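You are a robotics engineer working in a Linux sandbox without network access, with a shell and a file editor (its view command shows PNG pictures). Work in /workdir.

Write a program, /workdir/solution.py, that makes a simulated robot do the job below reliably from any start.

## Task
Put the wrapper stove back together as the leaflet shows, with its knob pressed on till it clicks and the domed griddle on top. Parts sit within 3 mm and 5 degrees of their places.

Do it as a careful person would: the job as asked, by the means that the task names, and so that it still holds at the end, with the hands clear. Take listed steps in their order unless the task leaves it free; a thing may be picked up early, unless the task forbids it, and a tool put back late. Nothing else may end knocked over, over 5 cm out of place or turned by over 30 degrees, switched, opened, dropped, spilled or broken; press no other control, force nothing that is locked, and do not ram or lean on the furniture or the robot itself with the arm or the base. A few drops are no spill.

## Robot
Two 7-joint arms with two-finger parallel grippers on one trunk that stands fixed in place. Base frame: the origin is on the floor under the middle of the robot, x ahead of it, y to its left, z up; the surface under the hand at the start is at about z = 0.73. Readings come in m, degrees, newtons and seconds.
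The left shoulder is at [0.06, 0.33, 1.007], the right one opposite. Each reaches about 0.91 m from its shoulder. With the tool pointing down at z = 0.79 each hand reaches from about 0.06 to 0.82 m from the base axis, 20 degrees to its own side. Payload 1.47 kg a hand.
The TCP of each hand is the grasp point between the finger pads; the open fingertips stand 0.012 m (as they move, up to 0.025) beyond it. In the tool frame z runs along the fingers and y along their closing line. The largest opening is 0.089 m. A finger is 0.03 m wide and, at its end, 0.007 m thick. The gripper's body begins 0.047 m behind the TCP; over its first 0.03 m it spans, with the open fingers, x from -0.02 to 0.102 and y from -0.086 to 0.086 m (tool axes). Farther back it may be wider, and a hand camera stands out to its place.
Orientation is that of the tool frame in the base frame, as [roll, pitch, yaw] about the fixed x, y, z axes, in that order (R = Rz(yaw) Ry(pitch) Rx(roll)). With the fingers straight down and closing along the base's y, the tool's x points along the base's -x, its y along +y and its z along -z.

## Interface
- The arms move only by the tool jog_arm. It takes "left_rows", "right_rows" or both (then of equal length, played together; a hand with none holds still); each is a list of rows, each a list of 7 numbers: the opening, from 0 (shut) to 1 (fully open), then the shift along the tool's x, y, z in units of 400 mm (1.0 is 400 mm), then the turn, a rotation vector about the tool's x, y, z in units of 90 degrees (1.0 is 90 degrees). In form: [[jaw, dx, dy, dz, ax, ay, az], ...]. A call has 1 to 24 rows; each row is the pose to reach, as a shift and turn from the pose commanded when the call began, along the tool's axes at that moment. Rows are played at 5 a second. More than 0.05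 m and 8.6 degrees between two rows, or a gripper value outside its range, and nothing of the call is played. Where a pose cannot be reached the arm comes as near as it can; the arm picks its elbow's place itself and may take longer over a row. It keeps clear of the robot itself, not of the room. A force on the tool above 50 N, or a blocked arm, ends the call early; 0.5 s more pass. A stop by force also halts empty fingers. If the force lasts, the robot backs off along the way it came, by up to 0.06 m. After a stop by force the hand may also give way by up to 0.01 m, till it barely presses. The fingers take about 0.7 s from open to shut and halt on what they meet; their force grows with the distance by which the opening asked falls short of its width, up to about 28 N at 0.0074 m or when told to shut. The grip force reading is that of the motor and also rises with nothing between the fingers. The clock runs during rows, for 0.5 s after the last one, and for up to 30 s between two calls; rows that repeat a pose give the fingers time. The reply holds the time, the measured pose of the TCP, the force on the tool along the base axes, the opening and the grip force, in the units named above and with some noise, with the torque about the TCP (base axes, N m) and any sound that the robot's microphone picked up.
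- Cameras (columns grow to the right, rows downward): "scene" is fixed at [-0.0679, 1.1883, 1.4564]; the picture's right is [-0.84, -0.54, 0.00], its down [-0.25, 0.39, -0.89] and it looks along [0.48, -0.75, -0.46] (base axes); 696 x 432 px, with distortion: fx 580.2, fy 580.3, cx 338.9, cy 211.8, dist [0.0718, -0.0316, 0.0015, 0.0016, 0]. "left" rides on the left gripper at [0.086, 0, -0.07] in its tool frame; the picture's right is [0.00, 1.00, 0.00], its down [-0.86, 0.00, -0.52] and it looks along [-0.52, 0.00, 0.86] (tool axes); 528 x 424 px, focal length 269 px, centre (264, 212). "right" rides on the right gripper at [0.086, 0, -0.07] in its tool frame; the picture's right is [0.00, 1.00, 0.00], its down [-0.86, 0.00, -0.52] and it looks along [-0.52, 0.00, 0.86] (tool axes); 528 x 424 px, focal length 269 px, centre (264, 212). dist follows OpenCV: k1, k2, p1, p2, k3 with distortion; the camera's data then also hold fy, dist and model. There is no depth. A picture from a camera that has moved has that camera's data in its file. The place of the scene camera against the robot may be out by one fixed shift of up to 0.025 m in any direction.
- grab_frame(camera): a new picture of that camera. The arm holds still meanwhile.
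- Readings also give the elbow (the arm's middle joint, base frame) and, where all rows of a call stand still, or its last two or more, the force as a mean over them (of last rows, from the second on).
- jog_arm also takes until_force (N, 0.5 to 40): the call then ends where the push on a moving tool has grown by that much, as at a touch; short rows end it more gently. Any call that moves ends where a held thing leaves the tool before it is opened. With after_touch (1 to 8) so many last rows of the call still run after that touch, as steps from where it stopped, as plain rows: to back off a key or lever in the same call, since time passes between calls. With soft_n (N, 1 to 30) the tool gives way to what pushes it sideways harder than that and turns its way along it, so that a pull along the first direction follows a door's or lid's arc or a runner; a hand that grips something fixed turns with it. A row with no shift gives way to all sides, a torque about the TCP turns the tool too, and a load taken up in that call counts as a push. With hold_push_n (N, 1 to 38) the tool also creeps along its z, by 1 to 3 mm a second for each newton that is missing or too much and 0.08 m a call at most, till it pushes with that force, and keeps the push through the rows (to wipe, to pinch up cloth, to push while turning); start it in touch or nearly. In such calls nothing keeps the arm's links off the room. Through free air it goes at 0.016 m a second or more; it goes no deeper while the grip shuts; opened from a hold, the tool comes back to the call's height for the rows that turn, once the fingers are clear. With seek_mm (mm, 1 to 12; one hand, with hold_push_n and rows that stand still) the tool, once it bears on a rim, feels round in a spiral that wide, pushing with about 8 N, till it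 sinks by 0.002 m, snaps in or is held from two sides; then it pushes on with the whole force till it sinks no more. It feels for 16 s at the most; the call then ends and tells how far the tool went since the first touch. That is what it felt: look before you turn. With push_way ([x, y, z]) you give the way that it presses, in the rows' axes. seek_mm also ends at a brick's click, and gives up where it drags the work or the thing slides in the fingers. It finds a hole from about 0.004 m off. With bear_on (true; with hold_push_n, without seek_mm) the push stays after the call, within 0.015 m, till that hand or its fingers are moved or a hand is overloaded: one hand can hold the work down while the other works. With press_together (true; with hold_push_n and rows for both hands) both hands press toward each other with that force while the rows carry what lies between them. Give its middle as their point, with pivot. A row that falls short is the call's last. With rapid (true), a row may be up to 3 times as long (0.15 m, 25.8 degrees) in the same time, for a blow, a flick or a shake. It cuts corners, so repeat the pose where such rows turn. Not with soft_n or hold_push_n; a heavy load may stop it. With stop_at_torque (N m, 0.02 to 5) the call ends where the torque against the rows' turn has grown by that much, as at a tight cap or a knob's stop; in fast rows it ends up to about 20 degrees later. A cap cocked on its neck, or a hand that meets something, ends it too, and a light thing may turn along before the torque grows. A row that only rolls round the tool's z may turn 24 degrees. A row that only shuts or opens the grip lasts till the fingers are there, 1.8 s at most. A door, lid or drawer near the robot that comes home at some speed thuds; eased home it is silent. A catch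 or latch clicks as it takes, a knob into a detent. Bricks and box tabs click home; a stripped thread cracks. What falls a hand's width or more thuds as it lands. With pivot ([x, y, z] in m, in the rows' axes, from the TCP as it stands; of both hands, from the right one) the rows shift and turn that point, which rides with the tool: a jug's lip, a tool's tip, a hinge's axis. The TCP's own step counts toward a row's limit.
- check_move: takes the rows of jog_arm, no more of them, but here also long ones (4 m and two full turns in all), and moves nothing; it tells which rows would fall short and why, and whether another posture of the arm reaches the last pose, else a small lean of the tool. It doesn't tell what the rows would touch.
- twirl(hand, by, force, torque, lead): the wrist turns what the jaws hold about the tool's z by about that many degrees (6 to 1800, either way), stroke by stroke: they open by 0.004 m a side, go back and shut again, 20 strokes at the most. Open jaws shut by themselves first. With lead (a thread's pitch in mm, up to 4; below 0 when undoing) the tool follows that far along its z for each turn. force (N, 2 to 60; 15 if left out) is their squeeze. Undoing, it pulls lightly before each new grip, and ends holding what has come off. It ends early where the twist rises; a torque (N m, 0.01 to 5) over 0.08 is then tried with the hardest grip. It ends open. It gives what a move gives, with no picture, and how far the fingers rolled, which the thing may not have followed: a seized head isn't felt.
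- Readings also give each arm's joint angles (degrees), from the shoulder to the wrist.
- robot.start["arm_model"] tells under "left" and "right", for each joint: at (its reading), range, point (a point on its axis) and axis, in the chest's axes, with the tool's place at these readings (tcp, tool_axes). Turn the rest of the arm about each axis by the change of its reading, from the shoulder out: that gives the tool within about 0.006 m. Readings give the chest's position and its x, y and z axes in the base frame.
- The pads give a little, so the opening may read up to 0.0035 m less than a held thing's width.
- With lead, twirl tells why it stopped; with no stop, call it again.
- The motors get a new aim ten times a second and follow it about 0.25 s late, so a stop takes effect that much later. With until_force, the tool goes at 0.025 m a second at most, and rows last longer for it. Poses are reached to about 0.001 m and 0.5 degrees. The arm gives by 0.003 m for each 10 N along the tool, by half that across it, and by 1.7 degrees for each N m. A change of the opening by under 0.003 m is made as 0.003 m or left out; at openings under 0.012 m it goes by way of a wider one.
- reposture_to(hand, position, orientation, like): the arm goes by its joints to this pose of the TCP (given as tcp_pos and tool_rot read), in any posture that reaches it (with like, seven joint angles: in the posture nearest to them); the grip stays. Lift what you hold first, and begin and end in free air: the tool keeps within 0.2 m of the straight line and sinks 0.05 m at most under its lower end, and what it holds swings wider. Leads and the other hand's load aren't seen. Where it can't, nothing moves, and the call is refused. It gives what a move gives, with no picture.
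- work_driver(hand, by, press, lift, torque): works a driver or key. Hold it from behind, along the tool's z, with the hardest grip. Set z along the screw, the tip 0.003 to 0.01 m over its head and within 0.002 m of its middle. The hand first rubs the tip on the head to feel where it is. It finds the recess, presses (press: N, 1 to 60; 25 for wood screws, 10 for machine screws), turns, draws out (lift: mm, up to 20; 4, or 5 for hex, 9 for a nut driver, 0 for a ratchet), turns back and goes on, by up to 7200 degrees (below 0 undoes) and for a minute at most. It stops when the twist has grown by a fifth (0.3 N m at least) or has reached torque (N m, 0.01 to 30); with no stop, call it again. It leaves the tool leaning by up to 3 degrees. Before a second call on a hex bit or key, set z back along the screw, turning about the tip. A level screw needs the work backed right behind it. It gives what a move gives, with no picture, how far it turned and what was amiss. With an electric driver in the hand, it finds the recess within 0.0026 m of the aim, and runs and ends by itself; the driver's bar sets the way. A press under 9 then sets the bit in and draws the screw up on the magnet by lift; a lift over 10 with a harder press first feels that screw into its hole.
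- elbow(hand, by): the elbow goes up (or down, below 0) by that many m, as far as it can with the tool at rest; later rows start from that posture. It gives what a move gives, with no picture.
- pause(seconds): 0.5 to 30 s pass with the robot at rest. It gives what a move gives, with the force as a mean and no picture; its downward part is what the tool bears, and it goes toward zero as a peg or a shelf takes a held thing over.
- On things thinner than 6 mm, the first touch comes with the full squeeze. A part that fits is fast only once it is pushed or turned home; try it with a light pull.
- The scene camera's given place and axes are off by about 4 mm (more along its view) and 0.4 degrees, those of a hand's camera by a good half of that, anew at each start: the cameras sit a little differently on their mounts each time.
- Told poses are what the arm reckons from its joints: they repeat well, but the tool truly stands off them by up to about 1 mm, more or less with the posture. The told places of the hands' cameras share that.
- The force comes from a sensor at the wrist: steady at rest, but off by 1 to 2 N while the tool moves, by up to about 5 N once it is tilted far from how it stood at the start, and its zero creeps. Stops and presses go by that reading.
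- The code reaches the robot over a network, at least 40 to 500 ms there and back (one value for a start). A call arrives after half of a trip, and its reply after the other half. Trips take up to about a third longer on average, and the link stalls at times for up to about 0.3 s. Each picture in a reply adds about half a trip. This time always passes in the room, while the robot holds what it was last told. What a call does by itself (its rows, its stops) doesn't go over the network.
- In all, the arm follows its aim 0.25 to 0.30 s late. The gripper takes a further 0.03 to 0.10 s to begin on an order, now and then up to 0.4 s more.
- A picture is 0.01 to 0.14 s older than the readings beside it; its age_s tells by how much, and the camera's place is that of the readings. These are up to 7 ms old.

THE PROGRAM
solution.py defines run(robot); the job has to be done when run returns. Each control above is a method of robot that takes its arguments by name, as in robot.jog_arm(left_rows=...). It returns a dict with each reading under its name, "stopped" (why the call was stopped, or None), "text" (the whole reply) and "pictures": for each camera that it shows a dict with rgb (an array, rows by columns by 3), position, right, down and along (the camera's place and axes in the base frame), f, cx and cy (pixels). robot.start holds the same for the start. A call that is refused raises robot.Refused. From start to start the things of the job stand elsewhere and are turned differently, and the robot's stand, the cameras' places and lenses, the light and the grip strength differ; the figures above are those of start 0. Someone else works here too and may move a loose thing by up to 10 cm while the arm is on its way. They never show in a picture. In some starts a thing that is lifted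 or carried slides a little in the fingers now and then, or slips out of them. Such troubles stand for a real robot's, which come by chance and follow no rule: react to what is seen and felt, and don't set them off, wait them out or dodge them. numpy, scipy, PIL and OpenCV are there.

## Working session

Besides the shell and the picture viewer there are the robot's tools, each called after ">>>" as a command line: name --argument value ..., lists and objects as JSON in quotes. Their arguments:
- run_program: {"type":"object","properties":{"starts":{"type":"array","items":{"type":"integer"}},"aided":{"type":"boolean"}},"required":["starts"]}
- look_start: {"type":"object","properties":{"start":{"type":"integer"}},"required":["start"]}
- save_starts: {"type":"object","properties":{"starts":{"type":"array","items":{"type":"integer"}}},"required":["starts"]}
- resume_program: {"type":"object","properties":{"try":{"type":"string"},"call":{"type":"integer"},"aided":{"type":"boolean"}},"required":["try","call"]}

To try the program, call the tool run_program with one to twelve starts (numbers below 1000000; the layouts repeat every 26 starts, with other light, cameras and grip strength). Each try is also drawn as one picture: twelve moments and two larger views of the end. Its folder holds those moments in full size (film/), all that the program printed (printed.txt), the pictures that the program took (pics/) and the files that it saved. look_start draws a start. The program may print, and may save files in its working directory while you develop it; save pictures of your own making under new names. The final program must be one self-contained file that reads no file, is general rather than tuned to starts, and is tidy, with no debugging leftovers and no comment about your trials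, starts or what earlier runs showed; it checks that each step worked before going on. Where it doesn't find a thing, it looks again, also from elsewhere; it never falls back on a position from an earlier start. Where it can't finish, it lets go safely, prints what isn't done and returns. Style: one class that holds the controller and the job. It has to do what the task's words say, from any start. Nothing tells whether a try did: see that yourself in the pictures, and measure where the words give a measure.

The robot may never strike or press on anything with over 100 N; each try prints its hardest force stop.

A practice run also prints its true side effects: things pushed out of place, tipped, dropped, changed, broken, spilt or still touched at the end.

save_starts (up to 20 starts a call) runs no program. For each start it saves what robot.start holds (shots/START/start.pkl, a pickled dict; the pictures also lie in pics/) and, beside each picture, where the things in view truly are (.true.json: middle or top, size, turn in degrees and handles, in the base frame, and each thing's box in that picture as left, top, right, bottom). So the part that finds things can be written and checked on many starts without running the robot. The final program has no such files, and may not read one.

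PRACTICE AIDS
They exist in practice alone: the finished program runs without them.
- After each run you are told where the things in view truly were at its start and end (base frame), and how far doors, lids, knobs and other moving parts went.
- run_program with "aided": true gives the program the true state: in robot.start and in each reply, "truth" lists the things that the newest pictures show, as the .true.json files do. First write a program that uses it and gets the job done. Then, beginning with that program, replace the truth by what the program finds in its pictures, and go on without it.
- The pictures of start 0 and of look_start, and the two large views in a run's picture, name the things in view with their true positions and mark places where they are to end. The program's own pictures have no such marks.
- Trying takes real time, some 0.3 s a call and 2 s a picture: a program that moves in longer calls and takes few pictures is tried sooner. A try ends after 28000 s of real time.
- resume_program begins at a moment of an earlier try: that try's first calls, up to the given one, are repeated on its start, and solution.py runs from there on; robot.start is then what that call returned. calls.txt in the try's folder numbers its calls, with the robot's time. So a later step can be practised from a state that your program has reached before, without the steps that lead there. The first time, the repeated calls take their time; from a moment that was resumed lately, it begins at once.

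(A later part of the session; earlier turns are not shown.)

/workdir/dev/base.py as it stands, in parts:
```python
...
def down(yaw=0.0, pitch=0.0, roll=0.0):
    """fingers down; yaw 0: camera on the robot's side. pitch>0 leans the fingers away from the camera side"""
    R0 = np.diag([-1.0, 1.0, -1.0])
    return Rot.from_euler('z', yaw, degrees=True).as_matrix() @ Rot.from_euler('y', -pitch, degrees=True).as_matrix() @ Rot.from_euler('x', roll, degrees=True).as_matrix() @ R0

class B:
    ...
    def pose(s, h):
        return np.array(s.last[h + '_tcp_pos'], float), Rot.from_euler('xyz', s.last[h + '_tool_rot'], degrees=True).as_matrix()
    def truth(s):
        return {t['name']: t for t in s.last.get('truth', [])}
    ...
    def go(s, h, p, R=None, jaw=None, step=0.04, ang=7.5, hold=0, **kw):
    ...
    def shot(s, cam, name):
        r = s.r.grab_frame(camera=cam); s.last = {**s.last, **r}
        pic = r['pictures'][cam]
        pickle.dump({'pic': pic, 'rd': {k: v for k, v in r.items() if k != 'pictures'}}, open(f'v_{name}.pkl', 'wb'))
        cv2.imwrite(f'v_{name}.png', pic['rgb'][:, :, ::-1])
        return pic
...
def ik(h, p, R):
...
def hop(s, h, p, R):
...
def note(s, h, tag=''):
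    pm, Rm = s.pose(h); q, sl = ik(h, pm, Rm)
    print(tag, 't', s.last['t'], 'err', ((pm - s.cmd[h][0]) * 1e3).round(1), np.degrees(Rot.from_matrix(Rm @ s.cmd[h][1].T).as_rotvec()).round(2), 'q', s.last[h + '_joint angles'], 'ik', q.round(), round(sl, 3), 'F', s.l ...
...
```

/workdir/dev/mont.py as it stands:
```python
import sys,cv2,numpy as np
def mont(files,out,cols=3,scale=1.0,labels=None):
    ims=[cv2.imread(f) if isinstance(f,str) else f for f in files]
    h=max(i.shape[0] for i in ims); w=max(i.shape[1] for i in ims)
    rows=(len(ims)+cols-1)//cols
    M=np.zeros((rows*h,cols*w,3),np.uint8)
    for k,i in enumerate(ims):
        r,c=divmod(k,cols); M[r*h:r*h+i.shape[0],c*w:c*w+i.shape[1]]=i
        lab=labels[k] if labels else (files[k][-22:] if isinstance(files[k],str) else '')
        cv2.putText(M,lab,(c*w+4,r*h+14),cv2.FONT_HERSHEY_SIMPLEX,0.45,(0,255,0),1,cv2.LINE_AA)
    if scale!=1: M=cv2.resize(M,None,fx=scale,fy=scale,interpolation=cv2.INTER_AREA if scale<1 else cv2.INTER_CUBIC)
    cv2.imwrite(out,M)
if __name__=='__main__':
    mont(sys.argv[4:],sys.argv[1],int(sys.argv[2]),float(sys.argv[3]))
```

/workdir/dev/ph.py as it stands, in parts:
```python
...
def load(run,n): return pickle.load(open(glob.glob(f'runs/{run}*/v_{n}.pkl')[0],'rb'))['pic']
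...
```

View /tmp/a.png

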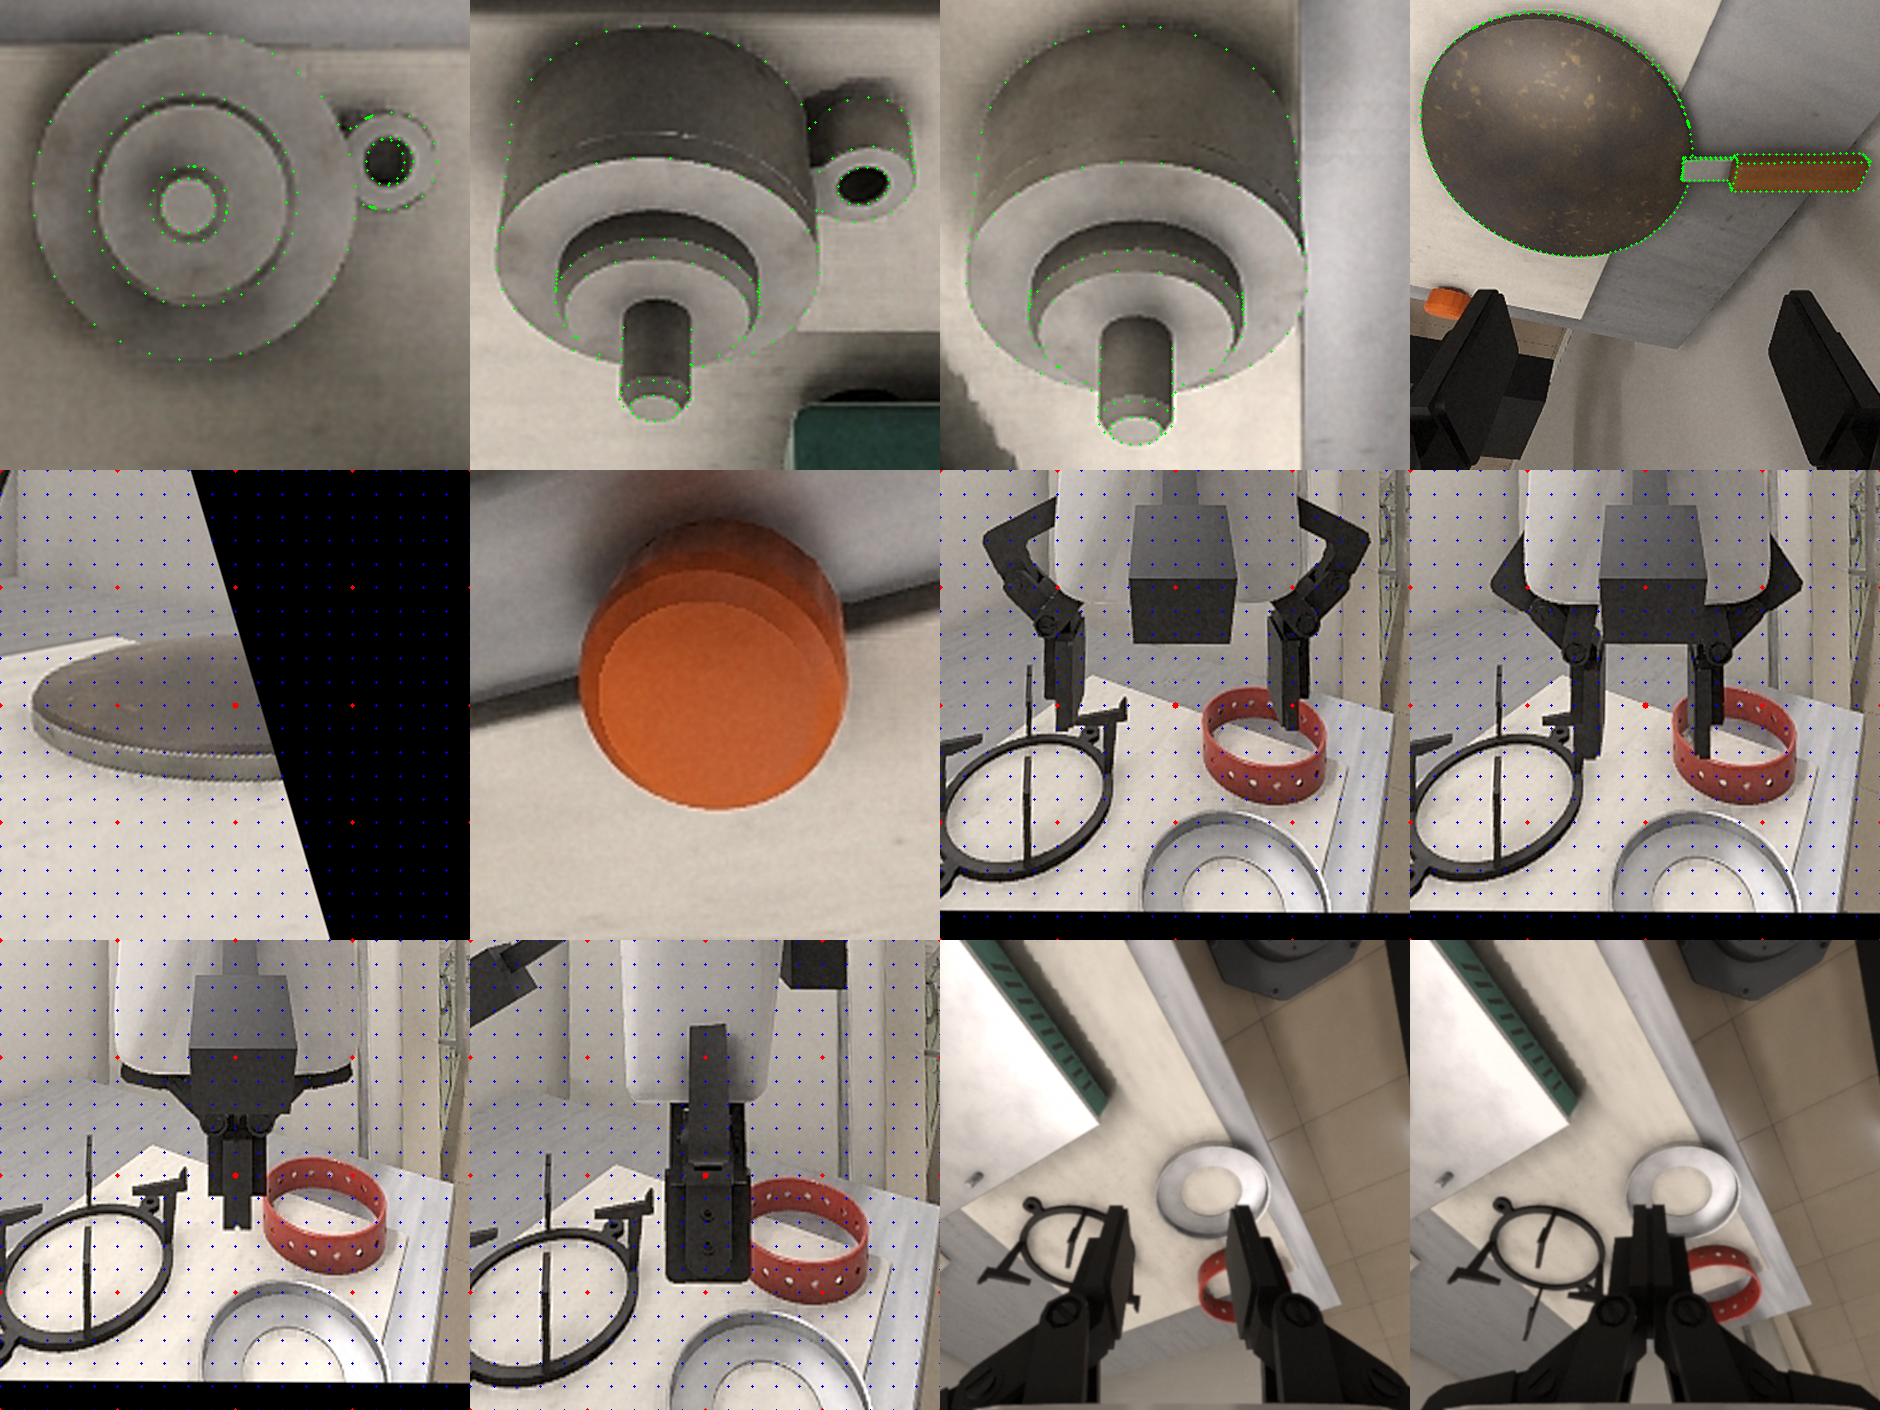

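```bash
cd /workdir; cat > dev/x4.py <<'E'
np.set_printoptions(suppress=True, linewidth=200, precision=4)
def tip(w): return 0.012 + np.sqrt(0.055**2 - (0.035465 - (0.089 - w) / 2)**2) - 0.042039
def rad(a): a = np.radians(a); return np.array([np.cos(a), np.sin(a), 0])
def run(robot):
    b = B(robot); T0 = b.truth()
    def short(h):
        t = b.last['text'].split('\n')
        return (b.last[h + '_tcp_pos'], b.last[h + '_contact_force'], b.last[h + '_moment'], b.last[h + '_grip_width'], b.last[h + '_grip_force'], b.last['stopped'], [l for l in t if not l.startswith(('left_', 'right_', 'chest', 't:', 'left joints', 'right joints'))])
    def tr(n):
        t = b.truth().get(n); print('   truth', n, t and (t['centre'], t['yaw'], t['tilt'], t['foot_top_z']))
    def job(h, name, pick, yaw, w, put, yaw2, press=0, lift=0.87):
        "pick, put: fingertip places"
        up = np.array([0, 0, tip(w)]); p = np.array(pick) + up; q = np.array(put) + up
        dz = lift - 0.738; w0 = min(1, (w + 0.018) / 0.089)
        b.hop(h, [p[0], p[1], 0.93], down(yaw))
        b.go(h, p + [0, 0, 0.06], jaw=1, hold=2); b.shot(h, name[-4:] + '_pre')
        b.go(h, p + [0, 0, 0.06], jaw=w0, hold=2)
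        b.go(h, p, step=0.01, hold=2); print(name, 'down', short(h))
        b.go(h, p, jaw=0, hold=4); print(' shut', short(h))
        b.go(h, p + [0, 0, dz], step=0.01, hold=5); print(' up', short(h)); b.shot(h, name[-4:] + '_up'); tr(name)
        b.go(h, [q[0], q[1], p[2] + dz], down(yaw2), step=0.02, ang=5, hold=3); b.note(h, ' over'); 
        b.go(h, q + [0, 0, 0.03], step=0.01, hold=3); b.shot(h, name[-4:] + '_over'); tr(name)
        b.go(h, q - [0, 0, 0.004], step=0.0015, until_force=5); print(' touch', q, short(h))
        if press:
            b.last = robot.jog_arm(**{h + '_rows': [[0, 0, 0, 0.001 * k / 0.4, 0, 0, 0] for k in range(1, 22)]}, until_force=press); b.cmd[h] = b.pose(h); print(' press', short(h))
        b.go(h, b.cmd[h][0], hold=3); print(' rest', short(h)); b.shot(h, name[-4:] + '_in'); tr(name)
        b.go(h, b.cmd[h][0], jaw=(w + 0.012) / 0.089, hold=3)
        b.go(h, b.cmd[h][0] + [0, 0, 0.06], step=0.01, hold=2); b.shot(h, name[-4:] + '_done'); tr(name)
        b.go(h, [*b.cmd[h][0][:2], 0.95], jaw=1)
    def xy(n, z): return np.array([*T0[n]['centre'][:2], z])
    s = xy('stove body', 0.804) - [0.01, 0, 0]; c = s + [0.02, 0, 0]
    parkL = lambda: b.hop('left', [0.33, 0.42, 1.0], down(60)); parkR = lambda: b.hop('right', [0.33, -0.36, 1.0], down(-60))
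    parkL()
    job('right', 'gas knob', xy('gas knob', 0.742), 0, 0.038, s + [-0.078, -0.078, 0.005], 0, press=30)
    parkR()
    job('left', 'drip dish', xy('drip dish', 0.7435) + 0.067 * rad(150), 60, 0.003, c + [0, 0, 0.0055] + 0.067 * rad(150), 60)
    parkL()
    a = T0['burner head']['yaw']; o = xy('burner head', 0.744) + 0.0075 * rad(a + 90)
    job('right', 'burner head', o, a + 90 - 360, 0.048, c + [0, 0, 0.012], 0)
    job('right', 'brass flame ring', xy('brass flame ring', 0.740), 0, 0.052, c + [0, 0, 0.032], 0)
    job('right', 'burner cap', xy('burner cap', 0.741), 0, 0.038, c + [0, 0, 0.044], 0)
    parkR()
    job('left', 'red wind guard', xy('red wind guard', 0.757) + 0.0625 * rad(150), 60, 0.003, c + [0, 0, 0.022] + 0.0625 * rad(150), 60)
    a = T0['pan support']['yaw']
    job('left', 'pan support', xy('pan support', 0.786) + 0.062 * rad(a + 225), a + 45, 0.006, c + [0, 0, 0.048] + 0.062 * rad(135), -45)
    parkL()
    a = T0['domed wrapper griddle']['yaw']
    job('right', 'domed wrapper griddle', xy('domed wrapper griddle', 0.744) + (0.127 - 0.0525) * rad(a), a, 0.021, c + [0, 0, 0.072] + 0.127 * rad(90), 90, lift=0.895)
    parkR(); b.shot('scene', 'end')
E
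python3 - <<'E'
import json
for s in (2,6,16,17,21,24):
    th={t['name']:t for c in('scene','left','right') for t in json.load(open(f'/workdir/shots/{s}/pics/000_{c}.true.json'))['things']}
    print(s,[(n[-7:],t['centre'][:2],t['yaw'],t['tilt']) for n,t in th.items() if n[-4:] in('head','ddle','port','body')])
E
sed -i "s/a + 90 - 360, 0.048/a + 90, 0.048/" dev/x4.py
python3 - <<'E'
s=open('/workdir/dev/x4.py').read()
s=s.replace("b.go(h, [q[0], q[1], p[2] + dz], down(yaw2), step=0.02, ang=5, hold=3); b.note(h, ' over'); ","""az = ik(h, p, down(yaw))[0][6], ik(h, q, down(yaw2))[0][6]; turn = (yaw2 - yaw + 180) % 360 - 180; want = (az[1] - az[0]) * (1 if h == 'left' else -1)
        turn += 360 * round((want - turn) / 360)
        for k in (1, 2, 3):
            b.go(h, p + (np.array([q[0], q[1], p[2]]) - p) * k / 3 + [0, 0, dz], down(yaw + turn * k / 3), step=0.02, ang=5, hold=3); b.note(h, ' over')""")
open('/workdir/dev/x4.py','w').write(s)
E
cat dev/base.py dev/x4.py > solution.py
```

```text
2 [('er head', [0.37, -0.1], -67.0, 0), ('support', [0.666, 0.278], -170.0, 0), ('griddle', [0.609, -0.453], -9.0, 0), ('ve body', [0.578, -0.063], -90.0, 0)]
6 [('er head', [0.634, -0.206], 142.0, 0), ('support', [0.686, 0.392], -6.0, 5), ('griddle', [0.567, -0.358], 180.0, 0), ('ve body', [0.578, -0.013], -90.0, 0)]
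16 [('er head', [0.4, -0.219], -88.0, 0), ('support', [0.684, 0.298], 26.0, 4), ('griddle', [0.477, -0.51], -70.0, 0), ('ve body', [0.578, -0.113], -90.0, 0)]
17 [('er head', [0.399, -0.141], -169.0, 0), ('support', [0.629, 0.243], -92.0, 0), ('griddle', [0.577, -0.456], -69.0, 0), ('ve body', [0.578, -0.013], -90.0, 0)]
21 [('er head', [0.597, -0.335], 49.0, 0), ('support', [0.701, 0.202], 69.0, 0), ('griddle', [0.608, -0.562], 62.0, 0), ('ve body', [0.578, -0.163], -90.0, 0)]
24 [('er head', [0.458, -0.271], 79.0, 0), ('support', [0.751, 0.284], -9.0, 0), ('griddle', [0.603, -0.495], -158.0, 0), ('ve body', [0.628, -0.063], -90.0, 0)]
```

>>> run_program --starts '[6]' --aided true

```text
start 6: the program ran to its end; ended at 313 s after 168 calls; force stops 1, the hardest at 52 N; side effects: none; picture: runs/007_start6/film.png
truly, at the start (base frame, m): drip dish middle [0.455, 0.194, 0.746], turned -90.0 degrees; burner head middle [0.634, -0.206, 0.761], turned 142.0 degrees; brass flame ring middle [0.38, -0.192, 0.743], turned -62.0 degrees; burner cap middle [0.557, -0.185, 0.746], turned 102.0 degrees; red wind guard middle [0.439, 0.405, 0.756], turned 171.0 degrees; pan support middle [0.686, 0.392, 0.776], turned -6.0 degrees; domed wrapper griddle middle [0.567, -0.358, 0.752], turned 180.0 degrees; gas knob middle [0.388, -0.051, 0.748], turned -40.0 degrees; stove body middle [0.578, -0.013, 0.788], turned -90.0 degrees; white prep board middle [0.545, -0.013, 0.734], turned -90.0 degrees
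truly, at the end (base frame, m): drip dish middle [0.591, -0.004, 0.812], turned -86.0 degrees; burner head middle [0.629, 0.006, 0.84], turned -86.0 degrees; brass flame ring middle [0.589, -0.001, 0.831], turned -48.0 degrees; burner cap middle [0.58, 0.003, 0.841], turned 113.0 degrees; red wind guard middle [0.603, 0.023, 0.839], turned -164.0 degrees; pan support middle [0.425, 0.054, 0.814], turned -108.0 degrees; domed wrapper griddle middle [0.592, -0.007, 0.865], turned 89.0 degrees; gas knob middle [0.497, -0.087, 0.816], turned -39.0 degrees
s was asked; the commanded pose now lies on the row's line, as far along as the tool got"])
 rest ([0.543, 0.0183, 0.9473], [-4.8, -1.3, 1.6], [-0.38, 0.55, -0.22], 0.018, 25.6, None, ['stops so far: 1, the hardest at 52 N'])
   truth pan support ([0.527, -0.003, 0.893], -111.0, 73, [0.778, 1.008])
   truth pan support ([0.42, 0.049, 0.815], -111.0, 34, [0.728, 0.901])
domed wrapper griddle down ([0.4922, -0.3581, 0.7686], [-0.2, -0.3, 0.0], [0.04, -0.04, 0.02], 0.0391, 0.1, None, ['stops so far: 1, the hardest at 52 N'])
 shut ([0.4919, -0.358, 0.7688], [-1.5, -0.6, 0.8], [0.2, -0.14, 0.01], 0.022, 27.8, None, ['stops so far: 1, the hardest at 52 N'])
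 up ([0.4921, -0.3582, 0.9262], [-0.8, -0.3, -3.0], [0.04, 0.23, 0.01], 0.022, 27.8, None, ['stops so far: 1, the hardest at 52 N'])
   truth domed wrapper griddle ([0.544, -0.359, 0.856], 180.0, 53, [0.737, 0.974])
 over t 287.2 err [-0.1 -0.2  0.3] [ 0.31 -0.06  0.1 ] q [4.8, 4.7, 10.9, 118.4, -0.7, 56.9, 46.0] ik [ 15.   5.   0. 118.   0.  57.  45.] 0.211 F [-0.5, -1.3, -2.7]
 over t 290.2 err [ 1.1 -2.2 -0. ] [-0.24 -0.59 -0.8 ] q [19.2, 21.8, 12.6, 95.9, -5.8, 62.5, 94.4] ik [30. 21.  0. 96. -1. 62. 91.] 0.127 F [0.8, -2.9, -2.4]
STOP right None [0.5943 0.1049 0.9205] [0.588  0.114  0.9259]
 over t 293.2 err [0. 0. 0.] [0. 0. 0.] q [36.2, 51.2, 7.2, 49.1, -6.8, 79.7, 130.9] ik [ 39.  51.   0.  49.  -1.  80. 129.] 0.017 F [3.7, -13.7, -8.6]
   truth domed wrapper griddle ([0.595, 0.023, 0.893], 93.0, 22, [0.827, 0.959])
STOP right stopped in row 22 (right hand): the force on the tool changed by as much as was asked; the commanded pose now lies on the row's line, as far along as the tool got [0.5894 0.1145 0.9076] [0.588  0.114  0.8969]
 touch [0.588  0.114  0.9009] ([0.5894, 0.1145, 0.9076], [0.3, -1.6, -2.5], [0.25, -0.09, 0.08], 0.0217, 27.4, "stopped in row 22 (right hand): the force on the tool changed by as much as was asked; the commanded pose now lies on the row's line, as far along as the tool got", ['stops so far: 1, the hardest at 52 N', "stopped in row 22 (right hand): the force on the tool changed by as much as was asked; the commanded pose now lies on the row's line, as far along as the tool got"])
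 rest ([0.5891, 0.1145, 0.9076], [0.7, -1.3, -3.0], [0.22, -0.09, 0.09], 0.0217, 28.4, None, ['stops so far: 1, the hardest at 52 N'])
   truth domed wrapper griddle ([0.593, 0.022, 0.874], 92.0, 19, [0.813, 0.936])
   truth domed wrapper griddle ([0.592, -0.007, 0.865], 89.0, 22, [0.796, 0.935])
```

```bash
cd /workdir; R=runs/007_start6; sed -e "s/'stops so far[^']*',\?//; s/\"stopped in row[^\"]*\"/UF/g; s/  */ /g" $R/printed.txt | grep -vE "^ over|^STOP" | cut -c1-200 | head -92; python3 dev/mont.py /tmp/a.png 4 0.9 $R/v_{knob,dish,head,ring}_over.png $R/v_" cap"_over.png $R/v_uard_over.png $R/v_port_{up,over}.png $R/v_ddle_{up,over}.png $R/v_{dish,head}_in.png
```

```text
gas knob down ([0.3876, -0.0512, 0.7663], [-0.4, 0.1, 0.0], [0.0, -0.05, 0.01], 0.0561, 0.0, None, [])
 shut ([0.3876, -0.051, 0.7664], [-0.1, 0.3, 0.0], [-0.05, -0.02, 0.01], 0.0375, 28.2, None, [])
 up ([0.3879, -0.0511, 0.8981], [-0.4, -0.1, -0.4], [0.03, -0.06, 0.0], 0.0375, 27.6, None, [])
 truth gas knob ([0.388, -0.051, 0.88], -40.0, 0, [0.87, 0.89])
 truth gas knob ([0.49, -0.091, 0.845], -40.0, 0, [0.835, 0.855])
 touch [ 0.49 -0.091 0.8331] ([0.49, -0.0909, 0.8446], [-0.5, 0.1, 0.0], [0.0, 0.01, 0.01], 0.0375, 28.0, UF, [UF])
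 press ([0.4906, -0.0907, 0.8335], [-8.4, -5.2, 18.5], [-0.03, -0.04, 0.09], 0.0375, 28.1, None, ['heard: snap'])
 rest ([0.4902, -0.0909, 0.8328], [-8.4, -5.2, 17.6], [-0.05, 0.15, 0.04], 0.0375, 27.8, None, [])
 truth gas knob ([0.49, -0.091, 0.816], -42.0, 0, [0.806, 0.826])
 truth gas knob ([0.49, -0.091, 0.816], -42.0, 0, [0.806, 0.826])
drip dish down ([0.3966, 0.2278, 0.7676], [0.0, 0.1, -0.3], [-0.02, 0.01, 0.0], 0.0208, 0.0, None, [])
 shut ([0.3968, 0.2276, 0.7677], [-0.2, 0.2, -0.1], [-0.01, 0.01, 0.0], 0.0043, 27.0, None, [])
 up ([0.3964, 0.2273, 0.8998], [0.0, 0.1, -1.2], [0.01, 0.05, 0.01], 0.0043, 26.2, None, [])
 truth drip dish ([0.453, 0.195, 0.878], -90.0, 1, [0.868, 0.887])
 truth drip dish ([0.586, -0.012, 0.842], -90.0, 1, [0.833, 0.851])
 touch [0.53 0.0205 0.8339] ([0.5303, 0.0203, 0.8336], [0.5, 0.3, -0.2], [-0.05, 0.06, 0.03], 0.0043, 26.1, UF, [UF])
 rest ([0.5303, 0.0202, 0.8336], [0.0, 0.3, 0.0], [-0.01, 0.0, 0.01], 0.0043, 26.4, None, [])
 truth drip dish ([0.587, -0.012, 0.812], -90.0, 0, [0.804, 0.82])
 truth drip dish ([0.587, -0.012, 0.812], -90.0, 0, [0.804, 0.82])
burner head down ([0.6296, -0.2118, 0.767], [-0.3, 0.2, -0.1], [-0.04, -0.04, -0.01], 0.066, 0.1, None, [])
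 shut ([0.6294, -0.2112, 0.7676], [1.2, 2.0, 2.1], [0.02, -0.07, 0.02], 0.0155, 27.6, None, [])
 up ([0.6294, -0.2124, 0.8987], [-0.3, 0.0, -1.5], [0.02, -0.08, -0.01], 0.0155, 27.8, None, [])
 truth burner head ([0.611, -0.237, 0.892], 142.0, 0, [0.869, 0.915])
 truth burner head ([0.619, -0.013, 0.862], -90.0, 0, [0.839, 0.885])
 touch [ 0.588 -0.013 0.8389] ([0.5889, -0.0131, 0.8552], [0.8, 0.0, -0.5], [0.02, -0.03, 0.0], 0.0155, 28.2, UF, [UF])
 rest ([0.5878, -0.0127, 0.8556], [-0.1, -0.4, -0.5], [0.07, 0.01, 0.0], 0.0155, 27.6, None, [])
 truth burner head ([0.621, -0.013, 0.844], -90.0, 13, [0.814, 0.873])
 truth burner head ([0.623, -0.013, 0.84], -90.0, 19, [0.808, 0.872])
brass flame ring down ([0.3793, -0.1919, 0.7625], [0.0, -0.2, -0.3], [0.03, 0.01, -0.01], 0.0698, 0.1, None, [])
 shut ([0.3794, -0.1919, 0.7626], [0.0, -0.2, -0.3], [0.01, -0.01, -0.01], 0.0515, 27.4, None, [])
 up ([0.38, -0.192, 0.894], [0.0, -0.3, -1.4], [0.05, -0.01, 0.0], 0.0515, 27.3, None, [])
 truth brass flame ring ([0.38, -0.192, 0.875], -62.0, 0, [0.869, 0.881])
 truth brass flame ring ([0.588, -0.013, 0.869], -62.0, 0, [0.864, 0.875])
 touch [ 0.588 -0.013 0.8583] ([0.5883, -0.0127, 0.859], [-0.4, -0.2, -1.4], [0.04, -0.08, 0.0], 0.0512, 26.0, UF, [UF])
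 rest ([0.5881, -0.0129, 0.8599], [-0.3, 0.2, -1.5], [-0.02, -0.05, 0.0], 0.0512, 26.4, None, [])
 truth brass flame ring ([0.589, -0.013, 0.841], -62.0, 35, [0.816, 0.866])
 truth brass flame ring ([0.587, -0.013, 0.833], -65.0, 44, [0.804, 0.862])
burner cap down ([0.5572, -0.1853, 0.7652], [0.3, -0.1, 0.7], [0.07, 0.01, -0.01], 0.0555, 0.2, None, [])
 shut ([0.5566, -0.1851, 0.7651], [-0.3, 0.2, -0.5], [-0.02, -0.04, 0.0], 0.0375, 27.4, None, [])
 up ([0.5566, -0.1848, 0.8971], [0.0, 0.0, -1.3], [0.01, 0.0, 0.0], 0.0375, 27.6, None, [])
 truth burner cap ([0.557, -0.185, 0.878], 102.0, 0, [0.87, 0.887])
 truth burner cap ([0.588, -0.013, 0.883], 102.0, 0, [0.875, 0.891])
 touch [ 0.588 -0.013 0.8721] ([0.5883, -0.0129, 0.8764], [-0.3, 0.2, -0.9], [-0.05, -0.04, 0.01], 0.0375, 27.0, UF, [UF])
 rest ([0.5885, -0.0128, 0.8767], [-0.2, 0.2, -1.0], [-0.03, -0.02, 0.01], 0.0375, 27.2, None, [])
 truth burner cap ([0.589, -0.013, 0.858], 103.0, 4, [0.848, 0.868])
 truth burner cap ([0.578, -0.012, 0.842], 102.0, 37, [0.822, 0.862])
red wind guard down ([0.3844, 0.4361, 0.7813], [0.3, 0.1, -0.2], [-0.01, 0.05, 0.02], 0.0208, 0.1, None, [])
 shut ([0.3845, 0.436, 0.7814], [0.6, -0.2, 0.0], [-0.03, 0.03, -0.01], 0.0047, 26.4, None, [])
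 up ([0.3848, 0.4361, 0.9129], [0.2, -0.1, -0.9], [0.04, 0.08, 0.01], 0.0047, 26.6, None, [])
 truth red wind guard ([0.438, 0.406, 0.887], 171.0, 0, [0.869, 0.906])
 truth red wind guard ([0.588, -0.012, 0.856], 171.0, 1, [0.837, 0.875])
 touch [0.5339 0.0182 0.8504] ([0.5354, 0.0183, 0.856], [2.2, -0.8, 2.2], [-0.12, -0.37, -0.01], 0.0065, 27.7, UF, [UF])
 rest ([0.5357, 0.0187, 0.8563], [2.7, 0.2, 3.3], [-0.1, -0.45, 0.11], 0.0065, 27.4, None, [])
 truth red wind guard ([0.59, -0.012, 0.841], 171.0, 10, [0.812, 0.87])
 truth red wind guard ([0.592, -0.013, 0.838], 171.0, 11, [0.806, 0.869])
pan support down ([0.6376, 0.3531, 0.8101], [0.1, 0.0, -0.3], [0.02, 0.02, 0.02], 0.0236, 0.0, None, [])
 shut ([0.6377, 0.353, 0.8103], [0.6, 0.0, 0.0], [-0.05, 0.07, 0.03], 0.0059, 27.8, None, [])
 up ([0.6373, 0.3528, 0.9422], [0.2, 0.0, -4.1], [-0.1, 0.17, 0.01], 0.0059, 27.4, None, [])
 truth pan support ([0.677, 0.385, 0.879], -10.0, 28, [0.784, 0.974])
 truth pan support ([0.528, -0.001, 0.892], -112.0, 73, [0.779, 1.005])
 touch [0.5442 0.0308 0.8766] ([0.543, 0.0187, 0.947], [-3.6, -0.3, 1.1], [-0.31, 0.46, -0.18], 0.018, 25.0, UF, [ UF])
 rest ([0.543, 0.0183, 0.9473], [-4.8, -1.3, 1.6], [-0.38, 0.55, -0.22], 0.018, 25.6, None, [])
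 truth pan support ([0.527, -0.003, 0.893], -111.0, 73, [0.778, 1.008])
 truth pan support ([0.42, 0.049, 0.815], -111.0, 34, [0.728, 0.901])
domed wrapper griddle down ([0.4922, -0.3581, 0.7686], [-0.2, -0.3, 0.0], [0.04, -0.04, 0.02], 0.0391, 0.1, None, [])
 shut ([0.4919, -0.358, 0.7688], [-1.5, -0.6, 0.8], [0.2, -0.14, 0.01], 0.022, 27.8, None, [])
 up ([0.4921, -0.3582, 0.9262], [-0.8, -0.3, -3.0], [0.04, 0.23, 0.01], 0.022, 27.8, None, [])
 truth domed wrapper griddle ([0.544, -0.359, 0.856], 180.0, 53, [0.737, 0.974])
 truth domed wrapper griddle ([0.595, 0.023, 0.893], 93.0, 22, [0.827, 0.959])
 touch [0.588 0.114 0.9009] ([0.5894, 0.1145, 0.9076], [0.3, -1.6, -2.5], [0.25, -0.09, 0.08], 0.0217, 27.4, UF, [ UF])
 rest ([0.5891, 0.1145, 0.9076], [0.7, -1.3, -3.0], [0.22, -0.09, 0.09], 0.0217, 28.4, None, [])
 truth domed wrapper griddle ([0.593, 0.022, 0.874], 92.0, 19, [0.813, 0.936])
 truth domed wrapper griddle ([0.592, -0.007, 0.865], 89.0, 22, [0.796, 0.935])
```

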